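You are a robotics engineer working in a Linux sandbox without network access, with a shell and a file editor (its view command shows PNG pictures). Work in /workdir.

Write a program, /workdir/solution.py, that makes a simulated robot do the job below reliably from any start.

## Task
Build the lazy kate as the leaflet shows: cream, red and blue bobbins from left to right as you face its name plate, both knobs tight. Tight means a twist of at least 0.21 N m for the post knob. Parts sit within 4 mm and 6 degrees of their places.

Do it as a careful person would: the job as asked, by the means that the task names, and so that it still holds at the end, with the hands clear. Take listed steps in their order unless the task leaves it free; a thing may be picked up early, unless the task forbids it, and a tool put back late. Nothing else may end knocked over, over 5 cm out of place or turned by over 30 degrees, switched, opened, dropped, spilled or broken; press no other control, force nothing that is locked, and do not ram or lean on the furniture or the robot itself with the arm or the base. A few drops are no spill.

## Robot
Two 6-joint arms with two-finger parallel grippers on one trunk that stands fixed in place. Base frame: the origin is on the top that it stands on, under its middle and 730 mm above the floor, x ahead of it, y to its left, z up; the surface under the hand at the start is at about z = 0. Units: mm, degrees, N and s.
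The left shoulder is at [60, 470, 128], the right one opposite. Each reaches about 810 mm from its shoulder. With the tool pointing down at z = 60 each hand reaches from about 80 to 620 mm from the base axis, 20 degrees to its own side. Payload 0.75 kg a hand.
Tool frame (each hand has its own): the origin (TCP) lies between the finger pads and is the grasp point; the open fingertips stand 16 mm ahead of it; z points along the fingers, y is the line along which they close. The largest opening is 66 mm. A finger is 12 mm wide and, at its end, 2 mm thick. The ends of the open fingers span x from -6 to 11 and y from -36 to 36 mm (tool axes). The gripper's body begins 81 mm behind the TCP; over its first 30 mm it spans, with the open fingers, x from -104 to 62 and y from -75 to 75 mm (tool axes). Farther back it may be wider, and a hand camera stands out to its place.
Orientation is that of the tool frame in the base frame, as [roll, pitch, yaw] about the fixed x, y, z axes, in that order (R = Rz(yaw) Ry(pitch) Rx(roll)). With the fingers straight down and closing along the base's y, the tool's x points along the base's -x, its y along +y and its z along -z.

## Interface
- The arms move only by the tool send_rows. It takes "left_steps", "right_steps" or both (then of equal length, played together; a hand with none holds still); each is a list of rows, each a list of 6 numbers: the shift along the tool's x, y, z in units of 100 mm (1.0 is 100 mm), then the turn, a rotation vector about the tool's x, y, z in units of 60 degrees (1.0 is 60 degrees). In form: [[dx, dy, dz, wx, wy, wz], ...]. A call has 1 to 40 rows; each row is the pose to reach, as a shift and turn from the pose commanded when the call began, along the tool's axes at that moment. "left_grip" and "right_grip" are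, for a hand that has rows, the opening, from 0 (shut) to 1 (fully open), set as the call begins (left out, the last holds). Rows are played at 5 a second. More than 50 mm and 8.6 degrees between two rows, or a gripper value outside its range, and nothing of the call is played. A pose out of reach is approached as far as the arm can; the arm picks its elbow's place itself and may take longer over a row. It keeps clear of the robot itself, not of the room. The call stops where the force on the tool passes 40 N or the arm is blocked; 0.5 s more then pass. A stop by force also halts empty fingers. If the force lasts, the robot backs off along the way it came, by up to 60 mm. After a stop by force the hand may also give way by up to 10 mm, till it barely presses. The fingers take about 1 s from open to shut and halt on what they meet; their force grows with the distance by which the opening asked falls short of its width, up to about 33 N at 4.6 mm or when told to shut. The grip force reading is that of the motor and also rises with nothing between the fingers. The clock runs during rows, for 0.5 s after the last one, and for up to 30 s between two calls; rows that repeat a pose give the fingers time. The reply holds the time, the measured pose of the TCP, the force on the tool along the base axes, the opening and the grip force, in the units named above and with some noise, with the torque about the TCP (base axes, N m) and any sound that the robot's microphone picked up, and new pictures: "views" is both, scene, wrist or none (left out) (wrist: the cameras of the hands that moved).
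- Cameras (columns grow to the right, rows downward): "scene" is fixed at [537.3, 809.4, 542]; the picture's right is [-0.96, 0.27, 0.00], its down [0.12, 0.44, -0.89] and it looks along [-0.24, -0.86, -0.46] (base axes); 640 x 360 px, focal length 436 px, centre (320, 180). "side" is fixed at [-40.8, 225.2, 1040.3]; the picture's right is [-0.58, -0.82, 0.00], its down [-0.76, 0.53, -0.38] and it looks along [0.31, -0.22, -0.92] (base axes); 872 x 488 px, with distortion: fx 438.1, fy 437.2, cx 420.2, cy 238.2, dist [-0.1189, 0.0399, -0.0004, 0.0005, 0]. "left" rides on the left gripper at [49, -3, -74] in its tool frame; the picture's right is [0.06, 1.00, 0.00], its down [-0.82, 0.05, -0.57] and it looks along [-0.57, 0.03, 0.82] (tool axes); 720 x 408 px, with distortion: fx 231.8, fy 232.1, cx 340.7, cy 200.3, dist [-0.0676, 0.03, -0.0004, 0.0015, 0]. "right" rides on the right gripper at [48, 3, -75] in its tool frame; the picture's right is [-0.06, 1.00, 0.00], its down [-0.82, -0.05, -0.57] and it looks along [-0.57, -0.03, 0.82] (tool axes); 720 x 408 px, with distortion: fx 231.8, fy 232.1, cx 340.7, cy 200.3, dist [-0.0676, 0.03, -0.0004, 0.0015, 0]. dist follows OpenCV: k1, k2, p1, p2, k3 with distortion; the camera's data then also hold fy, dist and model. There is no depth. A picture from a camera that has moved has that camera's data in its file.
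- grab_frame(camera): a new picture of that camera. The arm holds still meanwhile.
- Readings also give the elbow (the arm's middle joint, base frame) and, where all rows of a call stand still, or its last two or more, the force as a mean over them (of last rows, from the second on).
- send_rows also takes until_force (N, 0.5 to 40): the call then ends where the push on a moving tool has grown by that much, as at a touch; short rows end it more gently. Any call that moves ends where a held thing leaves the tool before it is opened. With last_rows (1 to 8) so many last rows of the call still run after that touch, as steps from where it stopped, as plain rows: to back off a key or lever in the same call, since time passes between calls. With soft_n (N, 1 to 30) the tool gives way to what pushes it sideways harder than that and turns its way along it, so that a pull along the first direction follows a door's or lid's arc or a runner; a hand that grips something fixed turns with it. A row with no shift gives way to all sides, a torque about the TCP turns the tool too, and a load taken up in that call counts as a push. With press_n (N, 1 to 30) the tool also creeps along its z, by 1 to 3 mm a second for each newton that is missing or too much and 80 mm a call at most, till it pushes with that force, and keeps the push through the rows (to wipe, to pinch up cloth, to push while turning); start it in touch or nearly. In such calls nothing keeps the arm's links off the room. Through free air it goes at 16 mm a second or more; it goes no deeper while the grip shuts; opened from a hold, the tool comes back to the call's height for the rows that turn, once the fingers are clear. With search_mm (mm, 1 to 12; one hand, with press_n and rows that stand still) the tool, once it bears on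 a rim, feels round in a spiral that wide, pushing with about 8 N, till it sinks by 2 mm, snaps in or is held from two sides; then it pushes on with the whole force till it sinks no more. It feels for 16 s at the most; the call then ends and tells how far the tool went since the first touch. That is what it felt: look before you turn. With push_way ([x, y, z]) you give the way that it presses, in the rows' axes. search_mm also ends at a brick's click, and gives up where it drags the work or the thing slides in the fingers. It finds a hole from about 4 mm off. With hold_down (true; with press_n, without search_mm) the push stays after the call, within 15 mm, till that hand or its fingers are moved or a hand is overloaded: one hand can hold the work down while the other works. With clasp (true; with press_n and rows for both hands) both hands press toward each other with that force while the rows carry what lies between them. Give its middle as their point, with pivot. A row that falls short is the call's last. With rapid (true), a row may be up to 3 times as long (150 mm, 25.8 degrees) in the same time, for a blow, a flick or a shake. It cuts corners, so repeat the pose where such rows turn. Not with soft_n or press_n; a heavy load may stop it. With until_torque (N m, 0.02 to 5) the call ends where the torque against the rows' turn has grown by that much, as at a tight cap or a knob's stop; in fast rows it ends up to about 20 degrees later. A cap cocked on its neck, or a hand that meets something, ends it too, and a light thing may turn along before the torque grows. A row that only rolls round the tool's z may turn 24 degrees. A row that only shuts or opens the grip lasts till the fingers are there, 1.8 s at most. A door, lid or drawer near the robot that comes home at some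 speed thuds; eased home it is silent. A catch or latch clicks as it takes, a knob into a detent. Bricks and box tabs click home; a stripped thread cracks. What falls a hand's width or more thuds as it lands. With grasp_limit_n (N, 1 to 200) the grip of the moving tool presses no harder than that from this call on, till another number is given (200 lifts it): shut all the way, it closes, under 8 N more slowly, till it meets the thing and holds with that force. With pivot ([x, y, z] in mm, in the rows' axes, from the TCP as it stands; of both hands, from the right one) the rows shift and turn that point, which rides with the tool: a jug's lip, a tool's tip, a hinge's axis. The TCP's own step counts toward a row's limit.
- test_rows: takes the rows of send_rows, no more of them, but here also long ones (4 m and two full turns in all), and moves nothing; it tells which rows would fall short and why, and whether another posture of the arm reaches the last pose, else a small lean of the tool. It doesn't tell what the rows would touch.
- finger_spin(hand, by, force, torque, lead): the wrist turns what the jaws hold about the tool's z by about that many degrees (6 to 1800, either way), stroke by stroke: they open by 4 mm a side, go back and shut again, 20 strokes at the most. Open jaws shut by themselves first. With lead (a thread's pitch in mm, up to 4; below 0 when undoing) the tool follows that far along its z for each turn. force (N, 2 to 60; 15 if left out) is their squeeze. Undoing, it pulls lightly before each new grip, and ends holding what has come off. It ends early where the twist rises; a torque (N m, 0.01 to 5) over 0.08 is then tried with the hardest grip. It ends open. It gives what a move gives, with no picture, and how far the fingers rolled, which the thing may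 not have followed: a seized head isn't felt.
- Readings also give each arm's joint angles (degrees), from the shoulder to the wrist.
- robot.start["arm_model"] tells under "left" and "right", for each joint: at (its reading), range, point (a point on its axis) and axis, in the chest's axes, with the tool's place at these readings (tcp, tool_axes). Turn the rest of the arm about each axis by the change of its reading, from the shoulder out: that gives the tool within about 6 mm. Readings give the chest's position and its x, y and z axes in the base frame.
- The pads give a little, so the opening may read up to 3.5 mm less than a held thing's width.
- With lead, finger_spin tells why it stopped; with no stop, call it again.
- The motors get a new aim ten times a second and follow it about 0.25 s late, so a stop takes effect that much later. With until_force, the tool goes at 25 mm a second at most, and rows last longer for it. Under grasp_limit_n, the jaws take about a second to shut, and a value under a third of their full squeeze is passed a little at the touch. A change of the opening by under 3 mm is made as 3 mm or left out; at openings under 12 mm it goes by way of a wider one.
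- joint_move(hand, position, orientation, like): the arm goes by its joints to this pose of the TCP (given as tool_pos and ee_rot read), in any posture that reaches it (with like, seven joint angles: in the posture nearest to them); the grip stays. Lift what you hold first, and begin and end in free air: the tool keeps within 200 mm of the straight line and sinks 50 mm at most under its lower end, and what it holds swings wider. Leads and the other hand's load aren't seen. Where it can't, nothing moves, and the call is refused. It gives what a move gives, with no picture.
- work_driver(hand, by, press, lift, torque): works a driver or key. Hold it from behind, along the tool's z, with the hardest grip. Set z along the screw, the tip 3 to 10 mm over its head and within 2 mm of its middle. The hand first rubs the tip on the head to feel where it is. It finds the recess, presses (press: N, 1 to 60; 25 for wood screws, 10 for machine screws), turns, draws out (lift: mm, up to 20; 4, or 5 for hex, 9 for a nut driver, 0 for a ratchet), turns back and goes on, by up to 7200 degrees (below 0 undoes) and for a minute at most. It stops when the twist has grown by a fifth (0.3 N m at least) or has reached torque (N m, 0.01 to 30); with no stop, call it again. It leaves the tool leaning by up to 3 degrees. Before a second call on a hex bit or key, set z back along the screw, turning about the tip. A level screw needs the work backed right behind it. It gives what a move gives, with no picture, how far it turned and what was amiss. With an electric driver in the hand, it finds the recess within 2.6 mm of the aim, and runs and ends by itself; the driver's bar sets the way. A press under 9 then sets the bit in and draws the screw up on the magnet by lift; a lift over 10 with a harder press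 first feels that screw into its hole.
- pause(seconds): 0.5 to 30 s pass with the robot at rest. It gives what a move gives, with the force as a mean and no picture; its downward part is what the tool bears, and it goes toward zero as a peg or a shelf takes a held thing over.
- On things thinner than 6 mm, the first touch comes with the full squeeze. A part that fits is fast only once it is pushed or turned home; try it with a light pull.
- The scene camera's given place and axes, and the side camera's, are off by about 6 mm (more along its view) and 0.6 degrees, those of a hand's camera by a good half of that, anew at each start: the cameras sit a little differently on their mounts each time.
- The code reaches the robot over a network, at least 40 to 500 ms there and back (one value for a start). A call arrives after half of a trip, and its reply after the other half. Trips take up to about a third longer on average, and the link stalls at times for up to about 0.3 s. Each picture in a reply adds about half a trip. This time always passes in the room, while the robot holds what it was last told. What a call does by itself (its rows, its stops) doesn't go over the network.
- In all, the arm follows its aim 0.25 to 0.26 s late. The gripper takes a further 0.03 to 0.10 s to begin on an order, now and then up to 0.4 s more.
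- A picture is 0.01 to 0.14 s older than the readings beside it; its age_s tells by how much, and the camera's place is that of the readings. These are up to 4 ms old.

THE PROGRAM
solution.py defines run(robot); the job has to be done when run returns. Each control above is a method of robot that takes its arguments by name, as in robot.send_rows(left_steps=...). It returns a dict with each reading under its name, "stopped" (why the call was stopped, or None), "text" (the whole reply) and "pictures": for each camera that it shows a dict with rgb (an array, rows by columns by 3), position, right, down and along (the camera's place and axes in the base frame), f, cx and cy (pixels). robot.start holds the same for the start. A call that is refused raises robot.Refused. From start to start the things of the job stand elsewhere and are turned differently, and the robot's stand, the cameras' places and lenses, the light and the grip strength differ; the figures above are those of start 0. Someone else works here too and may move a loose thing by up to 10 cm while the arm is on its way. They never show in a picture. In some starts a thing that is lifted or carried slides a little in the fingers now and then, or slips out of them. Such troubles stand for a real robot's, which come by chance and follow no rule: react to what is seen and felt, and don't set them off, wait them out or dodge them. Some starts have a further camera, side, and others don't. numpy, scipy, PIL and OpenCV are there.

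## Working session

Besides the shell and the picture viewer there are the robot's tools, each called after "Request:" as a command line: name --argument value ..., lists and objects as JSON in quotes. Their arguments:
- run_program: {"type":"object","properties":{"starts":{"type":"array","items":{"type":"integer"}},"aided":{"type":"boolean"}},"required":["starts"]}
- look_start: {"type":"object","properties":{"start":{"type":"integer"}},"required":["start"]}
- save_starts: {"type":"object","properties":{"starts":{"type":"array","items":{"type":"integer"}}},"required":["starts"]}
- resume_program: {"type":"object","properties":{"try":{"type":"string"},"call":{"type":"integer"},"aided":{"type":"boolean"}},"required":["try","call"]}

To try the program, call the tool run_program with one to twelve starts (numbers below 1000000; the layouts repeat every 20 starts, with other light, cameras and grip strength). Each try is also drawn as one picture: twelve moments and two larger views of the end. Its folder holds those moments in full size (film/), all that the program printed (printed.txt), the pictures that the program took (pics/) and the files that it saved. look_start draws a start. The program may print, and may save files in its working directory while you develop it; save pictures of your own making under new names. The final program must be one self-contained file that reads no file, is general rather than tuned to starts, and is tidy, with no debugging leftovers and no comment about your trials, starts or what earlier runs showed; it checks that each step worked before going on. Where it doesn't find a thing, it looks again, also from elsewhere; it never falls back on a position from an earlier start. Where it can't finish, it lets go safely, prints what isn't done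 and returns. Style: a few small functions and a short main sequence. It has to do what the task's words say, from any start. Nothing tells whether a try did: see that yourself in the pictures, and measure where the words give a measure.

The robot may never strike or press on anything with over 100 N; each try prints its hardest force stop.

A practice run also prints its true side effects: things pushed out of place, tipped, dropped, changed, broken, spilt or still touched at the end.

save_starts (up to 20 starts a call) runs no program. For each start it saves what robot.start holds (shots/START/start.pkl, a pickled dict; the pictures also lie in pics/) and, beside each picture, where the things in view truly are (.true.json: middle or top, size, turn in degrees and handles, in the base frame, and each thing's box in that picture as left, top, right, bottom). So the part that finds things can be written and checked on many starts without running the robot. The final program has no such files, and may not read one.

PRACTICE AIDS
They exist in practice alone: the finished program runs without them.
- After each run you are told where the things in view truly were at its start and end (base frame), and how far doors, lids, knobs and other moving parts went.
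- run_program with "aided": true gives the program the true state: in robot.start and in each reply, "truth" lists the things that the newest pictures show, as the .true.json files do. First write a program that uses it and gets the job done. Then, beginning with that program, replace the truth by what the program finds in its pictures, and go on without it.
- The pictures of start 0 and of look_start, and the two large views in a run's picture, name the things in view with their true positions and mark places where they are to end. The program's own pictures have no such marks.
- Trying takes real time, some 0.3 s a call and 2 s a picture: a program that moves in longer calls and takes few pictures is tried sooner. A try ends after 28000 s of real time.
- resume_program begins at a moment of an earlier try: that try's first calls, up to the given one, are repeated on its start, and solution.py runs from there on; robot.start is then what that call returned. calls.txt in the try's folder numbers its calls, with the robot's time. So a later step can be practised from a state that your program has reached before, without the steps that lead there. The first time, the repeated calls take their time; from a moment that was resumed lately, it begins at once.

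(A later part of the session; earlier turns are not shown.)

```bash
cd /workdir/dev; ls -la . src; cat build.py logwrap.py util.py devlib.py
```

```text
.:
total 148
drwxr-xr-x 3 agent agent 4096 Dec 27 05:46 .
drwxr-xr-x 7 agent agent 4096 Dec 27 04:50 ..
-rw-r--r-- 1 agent agent 2731 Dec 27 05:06 a1.py
-rw-r--r-- 1 agent agent 2326 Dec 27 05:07 a2.py
-rw-r--r-- 1 agent agent 1826 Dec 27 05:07 a3.py
-rw-r--r-- 1 agent agent 2007 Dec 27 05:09 a4.py
-rw-r--r-- 1 agent agent 8671 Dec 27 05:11 ba.py
-rw-r--r-- 1 agent agent 1373 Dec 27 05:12 ba2.py
-rw-r--r-- 1 agent agent 2900 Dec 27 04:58 base0.py
-rw-r--r-- 1 agent agent  230 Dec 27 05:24 build.py
-rw-r--r-- 1 agent agent 2633 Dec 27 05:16 col.py
-rw-r--r-- 1 agent agent 1205 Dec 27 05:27 common.py
-rw-r--r-- 1 agent agent 2288 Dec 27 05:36 devlib.py
-rw-r--r-- 1 agent agent 1385 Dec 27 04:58 e1.py
-rw-r--r-- 1 agent agent  654 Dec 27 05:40 e2.py
-rw-r--r-- 1 agent agent 4696 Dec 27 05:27 e3.py
-rw-r--r-- 1 agent agent 1373 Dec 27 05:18 k.py
-rw-r--r-- 1 agent agent  963 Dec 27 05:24 logwrap.py
-rw-r--r-- 1 agent agent 1799 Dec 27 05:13 reg.py
drwxr-xr-x 2 agent agent 4096 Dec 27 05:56 src
-rw-r--r-- 1 agent agent  835 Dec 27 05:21 t1.py
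-rw-r--r-- 1 agent agent 2289 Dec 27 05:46 t10.py
-rw-r--r-- 1 agent agent 1411 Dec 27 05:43 t2.py
-rw-r--r-- 1 agent agent  590 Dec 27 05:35 t3.py
-rw-r--r-- 1 agent agent  910 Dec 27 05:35 t4.py
-rw-r--r-- 1 agent agent  591 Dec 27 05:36 t5.py
-rw-r--r-- 1 agent agent  633 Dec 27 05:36 t6.py
-rw-r--r-- 1 agent agent 2546 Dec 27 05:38 t7.py
-rw-r--r-- 1 agent agent 1551 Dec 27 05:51 t8.py
-rw-r--r-- 1 agent agent  692 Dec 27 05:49 t9.py
-rw-r--r-- 1 agent agent 1219 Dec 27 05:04 util.py
-rw-r--r-- 1 agent agent 6672 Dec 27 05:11 vis0.py

src:
total 64
drwxr-xr-x 2 agent agent  4096 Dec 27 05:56 .
drwxr-xr-x 3 agent agent  4096 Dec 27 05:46 ..
-rw-r--r-- 1 agent agent  6850 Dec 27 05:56 10_geometry.py
-rw-r--r-- 1 agent agent  6371 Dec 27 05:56 20_kit.py
-rw-r--r-- 1 agent agent  8333 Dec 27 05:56 30_arm.py
-rw-r--r-- 1 agent agent 13217 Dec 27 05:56 40_vision.py
-rw-r--r-- 1 agent agent  3359 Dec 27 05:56 45_finding.py
-rw-r--r-- 1 agent agent  8094 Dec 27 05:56 50_bench.py
import sys
from devlib import source
upto = int(sys.argv[2]) if len(sys.argv) > 2 else 99
open('/workdir/solution.py', 'w').write(source(upto) + open('/workdir/dev/logwrap.py').read() + open('/workdir/dev/' + sys.argv[1]).read())


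# ---------------------------------------------------------------- DEV
import pickle, time, traceback
np.set_printoptions(precision=2, suppress=True, linewidth=200)
class Log:
    def __init__(s, robot):
        s._r = robot; s.start = robot.start; s.Refused = robot.Refused; s.log = [('start', {}, s._strip(robot.start))]
    def _strip(s, r):
        r = dict(r)
        if r.get('pictures'):
            r['pictures'] = {c: {k: v for k, v in p.items() if k != 'rgb'} for c, p in r['pictures'].items()}
        return r
    def __getattr__(s, n):
        f = getattr(s._r, n)
        def g(**kw):
            r = f(**kw); s.log.append((n, kw, s._strip(r))); return r
        return g
    def note(s, **kw): s.log[-1][2].setdefault('note', {}).update(kw)
    def save(s): pickle.dump(s.log, open('log.pkl', 'wb'))
def run(robot):
    robot = Log(robot)
    try: main(robot)
    except Exception: print(traceback.format_exc()[-1500:])
    finally: robot.save()
import pickle, glob, json, os, re, cv2, numpy as np
def load(run):
    d = run if run.startswith('/') else '/workdir/runs/' + run
    L = pickle.load(open(d + '/log.pkl', 'rb'))
    js = {}
    for f in sorted(glob.glob(d + '/pics/*.json')):
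        if 'true' in f: continue
        j = json.load(open(f)); cam = f.split('_')[-1][:-5]
        js.setdefault((cam, tuple(j['position']), j.get('age_s')), []).append(f[:-5] + '.png')
    for n, kw, r in L:
        for c, p in (r.get('pictures') or {}).items():
            k = (c, tuple(np.round(p['position'], 1)), p.get('age_s'))
            if js.get(k): p['file'] = js[k].pop(0)
    return L
def rgb(p): return cv2.imread(p['file'])[:, :, ::-1].copy()
def sheet(ims, cols, path='/tmp/a.png', scale=1):
    ims = [cv2.resize(i, None, fx=scale, fy=scale, interpolation=cv2.INTER_AREA if scale < 1 else cv2.INTER_CUBIC) if scale != 1 else i for i in ims]
    h, w = max(i.shape[0] for i in ims), max(i.shape[1] for i in ims)
    ims = [np.pad(i, ((0, h - i.shape[0]), (0, w - i.shape[1]), (0, 0))) for i in ims]
    while len(ims) % cols: ims.append(ims[0] * 0)
    cv2.imwrite(path, np.vstack([np.hstack(ims[i:i + cols]) for i in range(0, len(ims), cols)])[:, :, ::-1])
import glob, pickle, json, numpy as np, cv2, sys
np.set_printoptions(precision=2, suppress=True, linewidth=200)
from util import *
def source(upto=99): return ''.join(open(f).read() for f in sorted(glob.glob('/workdir/dev/src/*.py')) if int(f.split('/')[-1][:2]) <= upto)
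def truth(s):
    T = {}
    for f in glob.glob(f'/workdir/shots/{s % 20}/pics/*.true.json'):
        for t in json.load(open(f))['things']: T[(t['name'], tuple(t['centre']))] = t
    return list(T.values())
class Fake:
    def __init__(s, start): s.start = start
def draw(view, things, scale=1, blockers=None, extra=()):
    im = cv2.resize(view.rgb, None, fx=scale, fy=scale, interpolation=cv2.INTER_CUBIC)
    def dots(P, col):
        for u in view.project(P):
            x, y = ((u + .5) * scale - .5).round().astype(int); im[max(y, 0):y + 1 + (scale > 1), max(x, 0):x + 2] = col
    for b in things:
        rows = view.outline(b, things if blockers is None else blockers)
        dots(b.edges[rows, :3] @ b.T[:3, :3].T + b.T[:3, 3], (255, 0, 255))
    for sol, T in extra:
        P = sol.edges[:, :3] @ T[:3, :3].T + T[:3, 3]; dots(P[view.frames(P)], (0, 255, 255))
    return im
def replay_views(run, G):
    """All views of a dev run, with the calibration noted in it; each has .call and .other (the other arm's q, opening)."""
    L = load(run); robot = Fake(L[0][2]); arms = [G['Arm'](robot, s) for s in ('left', 'right')]
    nt = [r['note'] for n, kw, r in L if 'errors' in r.get('note', {})][0]
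    for a, e, g in zip(arms, nt['errors'], nt['greens']): a.error, a.green = e, g
    board, base = G['make_board'](), G['make_base'](); board.T, base.T = nt['board'], nt['base']
    V = {}
    for i, (n, kw, r) in enumerate(L):
        if 'left_ee_rot' in r:
            for a in arms: a.read(r)
        for a, b in (arms, arms[::-1]):
            p = (r.get('pictures') or {}).get(a.side)
            if p and 'file' in p:
                v = G['View'](a, dict(p, rgb=rgb(p))); v.call = i; v.other = (b, b.q, b.opening); V[i] = v
    return L, arms, board, base, V
def crop(v, im, P, w, h, scale):
    c = ((v.project(np.array(P, float)) + .5) * scale).astype(int); x = int(np.clip(c[0] - w // 2, 0, im.shape[1] - w)); y = int(np.clip(c[1] - h // 2, 0, im.shape[0] - h))
    return im[y:y + h, x:x + w]
```

```bash
cd /workdir/dev; cat src/10_geometry.py src/20_kit.py
```

```text
"""Build the lazy kate with two arms.

The hand cameras first survey the kit board; fitting the board's and the base's edges in those
pictures calibrates both arms.  Every part is then found by its colour, gripped, measured in the
hand by both cameras, fitted, and looked at again where it should sit.

Poses are 4x4 matrices in the base frame, in mm and degrees.
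"""
import itertools

import cv2
import numpy as np
from numpy.linalg import inv, norm
from scipy.linalg import block_diag
from scipy.spatial import ConvexHull
from scipy.spatial.transform import Rotation

X, Y, Z = np.eye(3)
RAD = np.pi / 180


class Trouble(Exception):
    """A step did not work out."""


# ---------------------------------------------------------------- geometry

def turn(vector):
    return cv2.Rodrigues(np.array(vector, float) * RAD)[0]


def turn_of(R):
    return Rotation.from_matrix(R).as_rotvec(degrees=True)


def pose(place=(0, 0, 0), R=np.eye(3)):
    T = np.eye(4)
    T[:3, :3], T[:3, 3] = R, place
    return T


def apply(T, points):
    return np.asarray(points) @ T[:3, :3].T + T[:3, 3]


def nudge(T, by):
    """T shifted by by[:3] and turned about its own origin by by[3:], in base axes."""
    return pose(T[:3, 3] + by[:3], turn(by[3:]) @ T[:3, :3])


def gap(A, B):
    """The nudge that takes B to A."""
    return np.r_[A[:3, 3] - B[:3, 3], turn_of(A[:3, :3] @ B[:3, :3].T)]


def shifted(T, by):
    return pose(T[:3, 3] + by, T[:3, :3])


def pointing(heading, tilt):
    """Tool axes with the fingers tilted from straight down toward a heading."""
    return turn(Z * heading) @ turn(-Y * tilt) @ np.diag([-1., 1, -1])


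class Solid:
    """A convex body.  Each row of edges: point, tangent, the two faces' normals, way inward."""

    def __init__(self, corners, colour=None, step=2.0):
        self.corners, self.colour = np.array(corners, float), colour
        hull = ConvexHull(self.corners)
        self.planes = np.unique(hull.equations.round(5), axis=0)
        self.middle = self.corners.mean(0)
        self.radius = norm(self.corners - self.middle, axis=1).max()
        rows = []
        for face, others in enumerate(hull.neighbors):
            for k, other in enumerate(others):
                n1, n2 = hull.equations[face, :3], hull.equations[other, :3]
                if other > face and n1 @ n2 < 0.9999:
                    a, b = self.corners[np.delete(hull.simplices[face], k)]
                    count = int(norm(b - a) / step) + 1
                    rows += [np.r_[a + (b - a) * (i + 0.5) / count, (b - a) / norm(b - a), n1, n2, -n1 - n2]
                             for i in range(count)]
        self.edges = np.array(rows)
        cells = np.unique((self.edges[:, :3] / (3 * step)).round(), axis=0, return_index=True)[1]
        self.frame = np.vstack([self.corners, self.edges[cells, :3]])

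    def distance(self, points):
        return (points @ self.planes[:, :3].T + self.planes[:, 3]).max(-1)

    def hides(self, eye, points, slack):
        """Whether the lines from the eye to the points pass through this solid."""
        near = self.planes[:, :3] @ eye + self.planes[:, 3] + slack
        far = points @ self.planes[:, :3].T + self.planes[:, 3] + slack
        cross = near / np.where(near == far, 1e-9, near - far)
        enter = np.where((near > 0) & (far <= 0), cross, 0).max(1)
        leave = np.where((near <= 0) & (far > 0), cross, 1).min(1)
        return (enter < leave) & ~((near > 0) & (far > 0)).any(1)


def box(xs, ys, zs, colour=None, step=2.0):
    return Solid(list(itertools.product(xs, ys, zs)), colour, step)


def block(width, zs, colour=None, at=(0, 0)):
    half = np.array([-width, width]) / 2
    return box(at[0] + half, at[1] + half, zs, colour)


def turned(profile, colour=None, sides=24, step=2.0):
    """A solid of revolution about z from (diameter, z) pairs."""
    angles = np.arange(sides) * 2 * np.pi / sides
    return Solid([(d / 2 * np.cos(a), d / 2 * np.sin(a), z) for d, z in profile for a in angles], colour, step)


def hole(width, y, z, up=1, square=False):
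    """Edge rows for the mouth of a hole in a face that looks up or down."""
    if square:
        outs = np.repeat([X, Y, -X, -Y], 5, axis=0)
        slide = np.tile(np.linspace(-0.3, 0.3, 5), 4) * width
    else:
        outs = np.array([turn(Z * a) @ X for a in range(0, 360, 24)])
        slide = np.zeros(len(outs))
    return np.array([np.r_[out * width / 2 + np.cross(Z, out) * s + (0, y, z), np.cross(Z, out), Z * up, Z * up, out]
                     for out, s in zip(outs, slide)])


class Thing:
    """Solids that move together, with the holes that can be seen in the first of them."""

    def __init__(self, name, solids, holes=(), T=np.eye(4)):
        self.name, self.solids, self.T = name, solids, T
        sets = [(solids[0], rows) for rows in holes] + [(solid, solid.edges) for solid in solids]
        self.edges = np.vstack([rows for _, rows in sets])
        self.colours = np.concatenate([[solid.colour or ''] * len(rows) for solid, rows in sets])

    def placed(self, T=None):
        return [(solid, self.T if T is None else T) for solid in self.solids]


def solids_of(things):
    return [pair for thing in things for pair in thing.placed()]


class Obstacles:
    """A list of (solid, pose), made ready for many questions."""

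    def __init__(self, placed):
        self.placed = [(solid, inv(T), apply(T, solid.frame)) for solid, T in placed]
        self.low = np.array([frame.min(0) for _, _, frame in self.placed]).reshape(-1, 3)
        self.high = np.array([frame.max(0) for _, _, frame in self.placed]).reshape(-1, 3)

    def clearance(self, movers, enough=15.0):
        """The least distance from these (solid, pose) pairs, counted up to `enough`."""
        least = enough
        for a, A in movers:
            corners = apply(A, a.corners)
            apart = np.maximum(self.low - corners.max(0), corners.min(0) - self.high).max(1)
            for k in np.flatnonzero(apart < max(least, 0)):
                b, back, frame = self.placed[k]
                distance = min(b.distance(apply(back @ A, a.frame)).min(), a.distance(apply(inv(A), frame)).min())
                least = min(least, max(distance, apart[k]) if apart[k] > 0 else distance)
        return least


def hidden(eye, points, placed, slack=0.4):
    """Which points lie behind one of the (solid, pose) pairs."""
    covered = np.zeros(len(points), bool)
    rays = (points - eye) / norm(points - eye, axis=1)[:, None]
    for solid, T in placed:
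        toward = apply(T, solid.middle) - eye
        near = np.flatnonzero(~covered & (toward @ toward - np.maximum(rays @ toward, 0) ** 2 < (solid.radius + 3) ** 2))
        if len(near):
            back = inv(T)
            covered[near] = solid.hides(apply(back, eye), apply(back, points[near]), slack)
    return covered


# ---------------------------------------------------------------- the kit

BOARD_TOP, BASE_TOP = 9.0, 42.0
ROD_HOLES, POST_HOLES = (72, 0, -72), (132, -132)      # from left to right, facing the name plate
STANDS = {'rod': [(60, y, 86) for y in (-225, -285, -345)], 'post': [(-110, y, 90.5) for y in (230, -230)]}
BASE_ON_BOARD = pose((-30, 0, 0))
UPRIGHT, ON_SIDE, UPSIDE_DOWN = np.eye(3), turn(Y * 90), turn(X * 180)


def make_board():
    solids = [box((-165, 165), (-440, 440), (8.4, BOARD_TOP), 'green', 5), box((-164, 164), (-439, 439), (-20, 8.5), step=5)]
    solids += [block(28, (BOARD_TOP, 37), 'wood', at) for at in STANDS['rod']]
    solids += [block(34, (BOARD_TOP, 33), 'wood', at) for at in STANDS['post']]
    solids += [box((83, 107), (y - 5, y + 5), (BOARD_TOP, 15)) for y in (100, -100)]
    return Thing('board', solids)


def make_base():
    holes = [hole(8.4, y, BASE_TOP) for y in ROD_HOLES] + [hole(15, y, BASE_TOP, square=True) for y in POST_HOLES]
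    return Thing('base', [box((-55, 55), (-155, 155), (17, BASE_TOP), 'wood')], holes)


def make_easel():
    """The leaflet's stand behind the board, in the board's frame."""
    leaflet = Solid([(x, y, z) for y in (-220, 220) for x, z in ((178, 66), (178, 88), (378, 352), (420, 352), (420, 66))], step=8)
    return Thing('easel', [leaflet] + [box((191, 420), (y - 14, y + 14), (0, 66), step=8) for y in (200, -200)])


def make_room():
    """The table top, the robot's trunk, and walls that may stand at the table's ends."""
    trunk = [turned([(125, 0), (125, 120)], step=8), turned([(70, 120), (70, 900)], step=12)]
    walls = [box((-400, 800), (side * 615, side * 700), (0, 900), step=100) for side in (-1, 1)]
    return Thing('room', [box((-100, 800), (-700, 700), (-50, 0), step=100)] + trunk + walls)


def grasp(tilt, height, pad, cost=0.0, heading=0):
    """A tool pose in a part's frame: the point `pad` (tool x, z) lies on the part's axis at that height."""
    return pose(Z * height, pointing(heading, tilt)) @ pose((-pad[0], 0, -pad[1])), cost


def tip_grasps(tilts, height, heading=0):
    """Grasps with the very fingertips, for flat things."""
    return [grasp(tilt, height, (4 + np.clip(tilt / 10, -4, 4), 14.5), abs(tilt - 20) / 40, heading) for tilt in tilts]


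class Part(Thing):
    """A loose part, with its origin in its middle and z along its holes or its length."""

    rests = (UPRIGHT,)          # ways in which it can lie
    leans = ()                  # further turns from these in which it may be found
    spins = range(0, 360, 15)   # turns about z that leave it alike
    reversible = True           # whether it is alike upside down
    drops = (0,)                # how far above its seat it may be let go
    width = seat = entry = 0.0  # where it is gripped; heights of its middle in place, and as it starts to go on

    def __init__(self, name, colour, solids, holes=()):
        super().__init__(name, solids, holes)
        self.colour, self.fitted, self.views = colour, False, []
        self.corners = np.vstack([solid.corners for solid in solids])

    def straighten(self):
        """Choose among its alike poses the one with z, and then x, pointing most upward."""
        if self.reversible and self.T[2, 2] < 0:
            self.T = self.T @ pose(R=UPSIDE_DOWN)
        if len(self.spins) > 4:
            self.T = self.T @ pose(R=turn(Z * np.arctan2(self.T[2, 1], self.T[2, 0]) / RAD))

    def alike(self, T):
        flips = (UPRIGHT, UPSIDE_DOWN) if self.reversible else (UPRIGHT,)
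        return [T @ pose(R=flip @ turn(Z * spin)) for flip in flips for spin in self.spins]


class Rod(Part):
    width, seat, entry, rests = 8.0, 93.0, 119.0, (ON_SIDE,)
    grasps = [grasp(tilt, 50, (4, depth), abs(tilt - 35) / 40 + (depth - 4) / 4) for tilt in (20, 35, 50, 65) for depth in (4, 15.5)]

    def __init__(self):
        super().__init__('rod', 'steel', [turned([(5, -77), (8, -75), (8, 75), (5, 77)], 'steel', 16)])


class Whorl(Part):
    width, seat, entry, drops = 35.5, 47.0, 175.0, (6, 20, 35, 50, 65)
    leans = (X * 25, X * -25, Y * 25, Y * -25)
    grasps = tip_grasps((-20, 0, 15, 30, 40, 48), -2)

    def __init__(self):
        super().__init__('whorl', 'brown', [turned([(35.5, -5), (35.5, 5)], 'brown')], [hole(10, 0, 5 * s, s) for s in (1, -1)])


class Bobbin(Part):
    width, seat, entry, rests, drops = 55.0, 98.0, 216.0, (UPRIGHT, ON_SIDE), (0, 15, 30)
    grasps = [grasp(tilt, 22, (4, 6), abs(tilt - 40) / 40) for tilt in (15, 30, 45, 60, 72)]

    def __init__(self, colour):
        solids = [turned([(55.5, 43 * s), (55.5, 46 * s)], 'wood') for s in (1, -1)] + [turned([(52, -43), (52, 43)], colour)]
        super().__init__(colour + ' bobbin', colour, solids, [hole(10, 0, 46 * s, s) for s in (1, -1)])


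class Post(Part):
    width, seat, entry, rests, leans = 22.0, 100.0, 121.5, (ON_SIDE,), (X * 180,)
    spins, reversible = (0, 90, 180, 270), False
    grasps = [grasp(tilt, 38, (4, depth), abs(tilt - 25) / 40 + (depth - 4) / 4) for tilt in (-20, 0, 15, 30, 45, 60) for depth in (4, 9)]

    def __init__(self):
        tenon = Solid([(x * w, y * w, z) for w, z in ((7.2, -58), (7.2, -77.5), (5.7, -79.5)) for x in (-1, 1) for y in (-1, 1)], 'wood')
        super().__init__('post', 'wood', [block(21.8, (-58, 52.5), 'wood'), tenon, turned([(8, 52.5), (8, 79.5)], 'steel', 16)])


class Rail(Part):
    width, seat, entry, spins = 26.0, 159.5, 186.5, (0, 180)
    leans = [Y * angle for angle in (-40, -20, 20, 40, 90)]
    grasps = tip_grasps((0, 10, 20, 30, 40), -3, 90)

    def __init__(self):
        holes = [hole(10.2 if y in ROD_HOLES else 9.3, y, 7 * s, s) for y in ROD_HOLES + POST_HOLES for s in (1, -1)]
        super().__init__('rail', 'brown', [box((-13, 13), (-150, 150), (-7, 7), 'brown')], holes)


class Knob(Part):
    width, seat, entry, reversible = 27.0, 175.5, 188.5, False
    leans = [turn(Z * heading) @ X * tilt for tilt in (35, 90) for heading in range(0, 360, 60)] + [X * 180]
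    grasps = [grasp(0, -5, (0, 16))]
    turning_grasps = [grasp(tilt, 3, (4, 9), abs(abs(tilt - 90) - 45) / 40) for tilt in (0, 20, 35, 45, 55, 125, 135, 145)]

    def __init__(self):
        solids = [turned([(27, -3), (27, 9)], 'black'), turned([(14.5, -9), (14.5, -3)], 'brass', 16)]
        super().__init__('knob', 'black', solids, [hole(13.5, 0, 9), hole(14.7, 0, -3, -1)])
```

```bash
cd /workdir/dev; cat src/30_arm.py src/40_vision.py
```

```text
# ---------------------------------------------------------------- the arms

UPPER_ARM, FOREARM, HAND = np.array([60., 0, 300]), 300.0, 199.7
JOINT_AXES = (Z, Y, Y, X, Y, X)
JOINT_LOW = np.array([-170, -70, 22, -110, 14, -168])
JOINT_HIGH = np.array([170, 66, 168, 110, 119, 168])
WRIST_TO_TOOL = pose(X * HAND, turn(Y * 90))
ELBOW_ROOM = 70     # how far an elbow may swing outward of its shoulder: a wall may stand there
MAX_OPENING = 66.0
CAMERA = np.array([48.5, 0, -74.5])


def finger_solids(side):
    tip = [(x, side * y, 16) for x in (-0.8, 9.2) for y in (0, 1.7)]
    root = [(x, side * y, -30) for x in (-17, 18) for y in (0, 22)]
    return [Solid(tip + root, 'black', 1.5), box((-25, 28), (0, side * 25), (-81, -30), step=4)]


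FINGERS = {side: finger_solids(side) for side in (-1, 1)}
GRIPPER = [box((-28, 28), (-74, 74), (-105, -80), step=4), box((-104, -30), (-23, 23), (-138, -92), step=4),
           box((28, 62), (-14, 14), (-93, -71), step=4), box((-32, 32), (-40, 40), (-225, -105), step=5)]
UPPER_LINK = box((-30, 75), (-35, 35), (100, 325), step=8)
FORE_LINK = box((0, 300), (-35, 35), (-30, 30), step=8)
ARM_FOOT = [turned([(228, -128), (228, -106)], step=5), turned([(160, -106), (160, -48), (130, 45)], step=5)]


def hand_solids(T, opening):
    fingers = [(solid, T @ pose(Y * side * opening / 2)) for side in (-1, 1) for solid in FINGERS[side]]
    return fingers + [(solid, T) for solid in GRIPPER]


def link_poses(root, q):
    """The frames after each of the six joints."""
    frames = [root]
    for offset, axis, angle in zip((0 * X, 0 * X, UPPER_ARM, X * FOREARM, 0 * X, 0 * X), JOINT_AXES, q - [0, 0, 90, 0, 0, 0]):
        frames.append(frames[-1] @ pose(offset, turn(axis * angle)))
    return frames[1:]


def forward(root, q):
    return link_poses(root, q)[-1] @ WRIST_TO_TOOL


def inverse(root, T):
    """Joint angles for a tool pose, elbow up; an arm that is too short is given stretched."""
    W = inv(root) @ T @ inv(WRIST_TO_TOOL)
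    x, y, z = W[:3, 3]
    reach, upper = norm(W[:3, 3]), norm(UPPER_ARM)
    rise = np.arcsin(z / reach)
    up = (rise + np.arccos(np.clip((upper ** 2 + reach ** 2 - FOREARM ** 2) / (2 * upper * reach), -1, 1))) / RAD
    fore = (rise - np.arccos(np.clip((FOREARM ** 2 + reach ** 2 - upper ** 2) / (2 * FOREARM * reach), -1, 1))) / RAD
    waist, shoulder = np.arctan2(y, x) / RAD, np.arctan2(UPPER_ARM[2], UPPER_ARM[0]) / RAD - up
    M = (turn(Z * waist) @ turn(-Y * fore)).T @ W[:3, :3]
    wrist = np.arctan2(M[1, 0], -M[2, 0]), np.arccos(np.clip(M[0, 0], -1, 1)), np.arctan2(M[0, 1], M[0, 2])
    return np.r_[waist, shoulder, 90 - shoulder - fore, np.array(wrist) / RAD]


def timed(root, path, pace):
    """Rows along a path of joint postures that start and end gently."""
    tools = [forward(root, q) for q in path]
    legs = [max(norm(gap(B, A)[:3]) / pace, norm(gap(B, A)[3:]) / 6.5, np.abs(b - a).max() / 7, 1e-6)
            for A, B, a, b in zip(tools, tools[1:], path, path[1:])]
    marks = np.r_[0, np.cumsum(legs)]
    count = int(np.ceil(marks[-1])) + (2 if marks[-1] > 1 else 0)
    speeds = np.minimum(np.minimum(np.arange(1, count + 1), np.arange(count, 0, -1)) / 2, 1)
    return [np.array([np.interp(t, marks, column) for column in path.T]) for t in np.cumsum(speeds) / speeds.sum() * marks[-1]]


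class Arm:
    """One arm.  Joint angles are as read; tool poses are true ones, by the calibration."""

    # joint offsets, the arm's foot (shift, tilt), the camera's mount (shift, turn)
    ERROR_SPREAD = np.array([2, 2, 2, 4, 4, 5] + [8, 8, 4, 0.7, 0.7] + [5, 5, 7, 0.5, 0.5, 0.5])

    def __init__(self, robot, side):
        self.robot, self.side = robot, side
        self.root = pose(np.add(robot.start['arm_model'][side]['point'][1], robot.start['chest position']))
        self.outward = np.sign(self.root[1, 3])
        self.error, self.green = np.zeros(17), None
        self.load, self.grip = None, None       # the part in the hand and its pose in the tool frame
        self.read(robot.start)
        self.aim = self.q.copy()                # what the joints were last told
        self.sag = np.zeros(6)                  # how far they rest from their aim, friction aside
        self.way = np.zeros(6)                  # which way each was last driven

    def read(self, reply):
        angles = Rotation.from_euler('xyz', reply[self.side + '_ee_rot'], degrees=True)
        self.q = inverse(self.root, pose(reply[self.side + '_tool_pos'], angles.as_matrix()))
        self.opening = reply[self.side + '_opening']
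        if self.load:
            self.load.T = self.tool() @ self.grip

    def hold(self, part):
        self.load, self.grip = part, inv(self.tool()) @ part.T

    def true_root(self):
        return nudge(self.root, np.r_[self.error[6:11], 0])

    def links(self, q):
        return link_poses(self.true_root(), q + self.error[:6])

    def tool(self, q=None):
        return self.links(self.q if q is None else q)[-1] @ WRIST_TO_TOOL

    def joints(self, T):
        return inverse(self.true_root(), T) - self.error[:6]

    def allows(self, q, margin=0):
        if np.any(q < JOINT_LOW + margin) or np.any(q > JOINT_HIGH - margin):
            return False
        forward_lean = (turn(Y * q[1]) @ UPPER_ARM)[0]
        return forward_lean > 0 or forward_lean * np.sin(q[0] * RAD) * self.outward < ELBOW_ROOM

    def solids(self, q=None, opening=None):
        links = self.links(self.q if q is None else q)
        hand = hand_solids(links[-1] @ WRIST_TO_TOOL, self.opening if opening is None else opening)
        return hand + [(FORE_LINK, links[2]), (UPPER_LINK, links[1])]

    def friction(self, q):
        """Half the angle by which each joint's aim can change before the joint follows."""
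        lever = norm(self.tool(q)[:2, 3] - self.root[:2, 3])
        return np.array([0.1, 0.1 + lever / 1100, 0.3, 0.04, 0.04, 0.04])

    def send(self, aims, opening=None, **options):
        """Play joint aims as the rows of one call."""
        start = inv(forward(self.root, self.aim))
        steps = [start @ forward(self.root, q) for q in aims]
        options[self.side + '_steps'] = [np.r_[S[:3, 3] / 100, turn_of(S[:3, :3]) / 60].tolist() for S in steps]
        if opening is not None:
            options[self.side + '_grip'] = float(np.clip(opening / MAX_OPENING, 0, 1))
        reply = self.robot.send_rows(**options)
        self.read(reply)
        self.aim = self.q.copy() if reply['stopped'] else np.array(aims[-1])
        if reply['stopped']:
            raise Trouble('the %s arm was stopped: %s' % (self.side, reply['stopped']))

    def set_opening(self, opening):
        self.send([self.aim] * (2 + int(abs(self.opening - opening) / 13)), opening)

    def follow(self, path, pace=35.0, touching=False, opening=None):
        """Move through joint postures, allowing for sag and friction; pace is in mm a row."""
        path, before = np.array([self.q, *path]), self.q
        last = path[-1] - path[max(len(path) - 4, 0)]
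        self.way = np.where(np.abs(last) > 0.1, np.sign(last), self.way)
        lead = self.sag + self.way * self.friction(path[-1])
        aims = timed(self.root, np.vstack([self.aim, path[1:] + lead]), pace)
        while len(aims) > 30:
            self.send(aims[:25], opening)
            aims = aims[25:]
        self.send(aims + aims[-1:], opening)
        if not touching:
            self.sag += (path[-1] - self.q) * (1 if np.abs(self.q - before).max() > 5 else 0.6)

    def straight(self, T):
        """Joint postures along the straight way to T."""
        start = self.tool()
        step = gap(T, start)
        count = int(max(norm(step[:3]) / 8, norm(step[3:]) / 3)) + 1
        return [self.joints(nudge(start, step * (k + 1) / count)) for k in range(count)]

    def move(self, T, pace=15.0, **options):
        path = self.straight(T)
        if not all(self.allows(q, -6) for q in path):
            raise Trouble('the %s arm cannot move there in a straight line' % self.side)
        self.follow(path, pace, **options)

    def settle(self, T, within=1.0, tries=3):
        """Correct the pose until the tool rests at T."""
        for _ in range(tries):
            miss = gap(T, self.tool())
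            if norm(miss[:3]) < within and norm(miss[3:]) < 0.7:
                break
            self.move(T)


# ---------------------------------------------------------------- seeing

# Middle and spread of log(R/G), log(B/G) and log(G), measured from the board's green.
COLOURS = {
    'green': ((0, 0, -0.05), (0.06, 0.07, 0.35)), 'table': ((0.25, -0.16, 0.7), (0.05, 0.05, 0.25)),
    'wood': ((0.36, -0.31, 0.35), (0.08, 0.11, 0.5)), 'brown': ((0.47, -0.17, -0.25), (0.08, 0.08, 0.35)),
    'black': ((0.19, 0.03, -0.4), (0.05, 0.08, 0.5)), 'steel': ((0.21, -0.08, 0.05), (0.1, 0.12, 0.55)),
    'cream': ((0.23, -0.09, 0.27), (0.04, 0.05, 0.22)), 'red': ((1.05, -0.3, -0.85), (0.25, 0.25, 0.5)),
    'blue': ((-0.2, 0.4, -0.5), (0.2, 0.17, 0.45)), 'brass': ((0.33, -0.55, 0.2), (0.13, 0.3, 0.6))}
LINEAR = ((np.arange(256) / 255) ** 2.2).astype(np.float32)


def tones(rgb):
    logs = np.log(cv2.GaussianBlur(rgb.astype(np.float32), (0, 0), 0.7) + 4)
    return np.dstack([logs[..., 0] - logs[..., 1], logs[..., 2] - logs[..., 1], logs[..., 1]])


def board_green(pictures):
    """The tone of the board in one camera: the greenest large cluster of middling brightness."""
    t = np.vstack([tones(picture['rgb'])[:150:3, ::3].reshape(-1, 3) for picture in pictures])
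    t = t[(t[:, 0] < 0.1) & (t[:, 1] < 0.1) & (t[:, 2] > 3.8) & (t[:, 2] < 5.2)]
    if len(t) < 200:
        raise Trouble('the kit board is not in sight')
    return np.median(t[t[:, 0] < np.percentile(t[:, 0], 10) + 0.06], axis=0)


def likeness(tone, colour):
    middle, spread = COLOURS[colour]
    return np.exp(-0.5 * (((tone - np.float32(middle)) / np.float32(spread)) ** 2).sum(-1) / 2)


def sample(image, pixels):
    flat = np.float32(pixels).reshape(-1, 2)
    padded = np.resize(flat, (len(flat) // 256 + 1, 256, 2))
    values = cv2.remap(image, padded, None, cv2.INTER_LINEAR, borderMode=cv2.BORDER_REPLICATE)
    return values.reshape((-1,) + image.shape[2:])[:len(flat)].reshape(pixels.shape[:-1] + image.shape[2:])


class View:
    """A picture of a hand camera with the pose that the camera truly had."""

    SLACK_SPREAD = np.array([0.4] * 3 + [0.06] * 3)

    def __init__(self, arm, picture, in_sight=()):
        self.arm, self.q, self.opening, self.in_sight = arm, arm.q, arm.opening, list(in_sight)
        self.rgb = picture['rgb']
        axes = Rotation.from_matrix(np.c_[picture['right'], picture['down'], picture['along']]).as_matrix()
        self.mount = inv(forward(arm.root, arm.q)) @ pose(picture['position'], axes)
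        self.focal = np.array([picture['f'], picture.get('fy', picture['f'])])
        self.centre = np.array([picture['cx'], picture['cy']]) - 0.5
        self.dist = np.array(picture.get('dist', np.zeros(5)), float)
        self.light = cv2.GaussianBlur(LINEAR[self.rgb], (0, 0), 0.6)
        self.tone = tones(self.rgb) - arm.green
        self.slack = np.zeros(6)
        self.update()

    def update(self):
        self.tool = nudge(self.arm.tool(self.q), self.slack)
        self.T = self.tool @ self.mount @ pose(self.arm.error[11:14], turn(self.arm.error[14:]))
        self.eye, self.into = self.T[:3, 3], inv(self.T)
        self.fingers = [(solid, self.tool @ pose(Y * side * self.opening / 2)) for side in (-1, 1) for solid in FINGERS[side]]

    def project(self, points):
        local = apply(self.into, points)
        x, y = np.moveaxis(np.clip(local[..., :2] / np.maximum(local[..., 2:], 1e-3), -3, 3), -1, 0)
        k1, k2, p1, p2, k3 = self.dist
        r2 = x * x + y * y
        grow = 1 + r2 * (k1 + r2 * (k2 + r2 * k3))
        bent = x * grow + 2 * p1 * x * y + p2 * (r2 + 2 * x * x), y * grow + p1 * (r2 + 2 * y * y) + 2 * p2 * x * y
        return np.stack(bent, -1) * self.focal + self.centre

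    def frames(self, points, border=4):
        pixels = self.project(points)
        inside = (pixels > border).all(-1) & (pixels < np.array(self.rgb.shape[1::-1]) - border).all(-1)
        return inside & (apply(self.into, points)[..., 2] > 10)

    def sees(self, points, things, own_fingers=False):
        """Which points are in the picture and hidden by nothing known."""
        seen = self.frames(points)
        for placed, slack in ((self.fingers, 0.4 if own_fingers else -1.2), (self.in_sight, -2), (solids_of(things), 0.4)):
            seen[seen] = ~hidden(self.eye, points[seen], placed, slack)
        return seen

    def outline(self, thing, things, own_fingers=False):
        """Indices of the thing's edge rows that show as outlines or holes, a few pixels apart."""
        edges = thing.edges
        toward = apply(inv(thing.T), self.eye) - edges[:, :3]
        toward /= norm(toward, axis=1)[:, None]
        first, second = (toward * edges[:, 6:9]).sum(1), (toward * edges[:, 9:12]).sum(1)
        mouth = (edges[:, 6:9] == edges[:, 9:12]).all(1)
        rows = np.flatnonzero(((first * second < 0) | (mouth & (first > 0.4))) & (thing.colours != ''))
        cells = (self.project(apply(thing.T, edges[rows, :3])) / 3).round() @ [1, 4096]
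        rows = rows[np.unique(cells, return_index=True)[1]]
        return rows[self.sees(apply(thing.T, edges[rows, :3]), things, own_fingers)]

    def match(self, thing, rows, reach):
        """Search across these edges.  Gives points, pixels per mm across, offsets and trust."""
        points = apply(thing.T, thing.edges[rows, :3])
        pixels = self.project(points)
        slopes = np.stack([self.project(points + 0.1 * axis) - pixels for axis in (X, Y, Z)], -1) / 0.1
        along = np.einsum('nij,nj->ni', slopes, thing.edges[rows, 3:6] @ thing.T[:3, :3].T)
        along /= norm(along, axis=1)[:, None] + 1e-9
        across = along[:, ::-1] * [1, -1]
        inward = np.einsum('ni,nij,nj->n', across, slopes, thing.edges[rows, 12:] @ thing.T[:3, :3].T)
        across *= np.where(inward > 0, -1, 1)[:, None]
        steps = np.arange(-reach - 2.5, reach + 2.6, 0.5)
        lines = pixels[:, None] + steps[:, None] * across[:, None]
        light = sum(sample(self.light, lines + k * along[:, None]) for k in (-1, 0, 1)) / 3
        tone, own = sample(self.tone, lines), np.zeros(lines.shape[:2])
        for colour in set(thing.colours[rows]):
            own[thing.colours[rows] == colour] = likeness(tone[thing.colours[rows] == colour], colour)
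        step = norm(light[:, 4:] - light[:, :-4], axis=2)[:, 2:-2]
        left, top, right = step[:, :-2], step[:, 1:-1], step[:, 2:]
        contrast = top / (norm(light[:, 7:-3] + light[:, 3:-7], axis=2) + 0.02)
        inside, outside = own[:, 1:-9], own[:, 9:-1]
        trust = ((top >= left) & (top > right)) * np.minimum(contrast / 0.15, 1) ** 2 * inside * (1 - 0.7 * outside)
        best = (trust * np.exp(-0.5 * (steps[5:-5] / reach) ** 2)).argmax(1)
        pick = np.arange(len(rows)), best
        peak = 0.25 * (left - right)[pick] / np.minimum((left - 2 * top + right)[pick], -1e-9)
        return points, np.einsum('ni,nij->nj', across, slopes), steps[5:-5][best] + np.clip(peak, -0.5, 0.5), trust[pick]


def twist(points, slopes, about):
    """Pixels across each edge per mm and degree of a nudge about a point."""
    return np.c_[slopes, np.cross(points - about, slopes) * RAD]


def error_slopes(view, points, slopes, on_hand):
    """Pixels across each edge per unit of the arm's calibration."""
    arm, axes = view.arm, view.T[:3, :3]
    camera = twist(points, slopes, view.eye)
    joints = [twist(points, slopes, link[:3, 3])[:, 3:] @ (link[:3, :3] @ axis) for link, axis in zip(arm.links(view.q), JOINT_AXES)]
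    body = np.c_[np.transpose(joints), twist(points, slopes, arm.root[:3, 3])[:, :5]] * (not on_hand)
    return -np.c_[body, camera[:, :3] @ axes, camera[:, 3:] @ axes]


def adjust(views, things, spreads, reaches, guides=(), arms=()):
    """Fit poses to the edges in the views.

    spreads maps each thing to be fitted to how far it may be off (a nudge, or a matrix of six nudges);
    guides are fixed things that steady the views; arms are calibrated along; all things may hide edges.
    """
    starts = {thing: thing.T for thing in spreads}
    items = list(spreads) + list(arms) + list(views)
    spread = [np.array(s, float) for s in spreads.values()] + [Arm.ERROR_SPREAD] * len(arms) + [View.SLACK_SPREAD] * len(views)
    ends = np.cumsum([len(s) for s in spread])
    slot = {item: slice(end - len(s), end) for item, s, end in zip(items, spread, ends)}
    stiffness = block_diag(*(np.diag(s ** -2) if s.ndim == 1 else inv(s @ s.T) for s in spread))
    for reach in reaches:
        blocks = []
        for view in views:
            tips = [Thing('finger', [solid], T=T) for solid, T in view.fingers[::2]] if view.arm in arms else []
            for thing in list(spreads) + list(guides) + tips:
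                rows = view.outline(thing, things, thing in tips)
                if thing in tips:
                    rows = rows[thing.edges[rows, 2] > -12]
                if not len(rows):
                    continue
                points, slopes, offsets, trust = view.match(thing, rows, reach)
                A = np.zeros((len(rows), ends[-1]))
                if thing in spreads:
                    A[:, slot[thing]] = twist(points, slopes, thing.T[:3, 3])
                if thing not in tips:
                    A[:, slot[view]] = -twist(points, slopes, view.tool[:3, 3])
                if view.arm in arms:
                    A[:, slot[view.arm]] = error_slopes(view, points, slopes, thing in tips)
                blocks.append((A, offsets, trust))
        if not blocks:
            return
        A, offsets, trust = (np.concatenate(column) for column in zip(*blocks))
        now = np.concatenate([gap(thing.T, starts[thing]) for thing in spreads] + [a.error for a in arms] + [v.slack for v in views])
        change = np.zeros(len(now))
        for width in (0.7, 0.5, 0.35, 0.3):
            weights = trust / (1 + ((offsets - A @ change) / (width * reach)) ** 2) ** 2 * (3 / reach) ** 2
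            change = np.linalg.solve((A.T * weights) @ A + stiffness, A.T @ (weights * offsets) - stiffness @ now)
        for thing in spreads:
            thing.T = nudge(thing.T, change[slot[thing]])
        for arm in arms:
            arm.error = arm.error + change[slot[arm]]
        for view in views:
            view.slack = view.slack + change[slot[view]]
            view.update()


def support(views, thing, things):
    """The share of the thing's outline that the views confirm, and how much outline they show."""
    found = [view.match(thing, rows, 2)[2:] for view in views if len(rows := view.outline(thing, things))]
    if not found:
        return 0.0, 0
    offsets, trust = (np.concatenate(column) for column in zip(*found))
    return float(np.mean(np.exp(-offsets ** 2 / 1.5) * np.minimum(trust / 0.3, 1))), len(offsets)


# The table as a grid, seen from above.
CELL = 4.0
GRID = np.stack(np.meshgrid(np.arange(20, 600, CELL), np.arange(-620, 621, CELL), indexing='ij'), -1)


def colour_map(views, height, things, colour, against=()):
    """For each cell at this height, how much the views that see it show one colour and not the others."""
    points = np.c_[GRID.reshape(-1, 2), np.full(GRID[..., 0].size, height)]
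    total, count = np.zeros(len(points)), np.zeros(len(points))
    for view in views:
        near = np.flatnonzero(norm(points[:, :2] - view.eye[:2], axis=1) < 1.6 * (view.eye[2] - height) + 60)
        near = near[view.sees(points[near], things)]
        tone = sample(view.tone, view.project(points[near]))
        total[near] += likeness(tone, colour) - sum(likeness(tone, other) for other in against)
        count[near] += 1
    return (total / (count + 0.7)).reshape(GRID.shape[:2])


def best_rectangle(score, half_size, headings):
    """The pose of the rectangle that covers the most score, with the least of it round about."""
    reach = int(norm(np.add(half_size, 24)) / CELL) + 1
    offsets = np.stack(np.mgrid[-reach:reach + 1, -reach:reach + 1], -1) * CELL
    found = []
    for heading in headings:
        beyond = (np.abs(offsets @ turn(Z * heading)[:2, :2]) - half_size).max(-1)
        inside, around = beyond <= 0, (beyond > 6) & (beyond < 24)
        kernel = inside / inside.sum() - around / around.sum()
        sums = cv2.filter2D(np.float32(score), -1, np.float32(kernel), borderType=cv2.BORDER_REPLICATE)
        found.append((sums.max(), heading, tuple(GRID.reshape(-1, 2)[sums.argmax()])))
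    _, heading, (x, y) = max(found)
    return pose((x, y, 0), turn(Z * heading))


def on_table(shift, heading):
    """The spread of a thing that stands flat."""
    return [shift, shift, 1e-3, 1e-3, 1e-3, heading]


def calibrate(views, arms, board, base):
    """Find the board and the base, and with them the errors of both arms and their cameras."""
    board.T = best_rectangle(colour_map(views, BOARD_TOP, [], 'green', ['table']), (165, 440), range(-30, 31, 2))
    base.T = board.T @ BASE_ON_BOARD
    both = [board, base]
    adjust(views, both, {board: on_table(20, 3)}, (45, 35, 25, 18, 12, 8), arms=arms)
    base.T = best_rectangle(colour_map(views, BASE_TOP, [], 'wood', ['green', 'table']), (55, 155), range(-45, 46, 3))
    adjust(views, both, {board: on_table(20, 3), base: on_table(20, 5)}, (12, 8, 6, 4, 3, 2, 2), arms=arms)
    return min(support(views, thing, both)[0] for thing in both)
```

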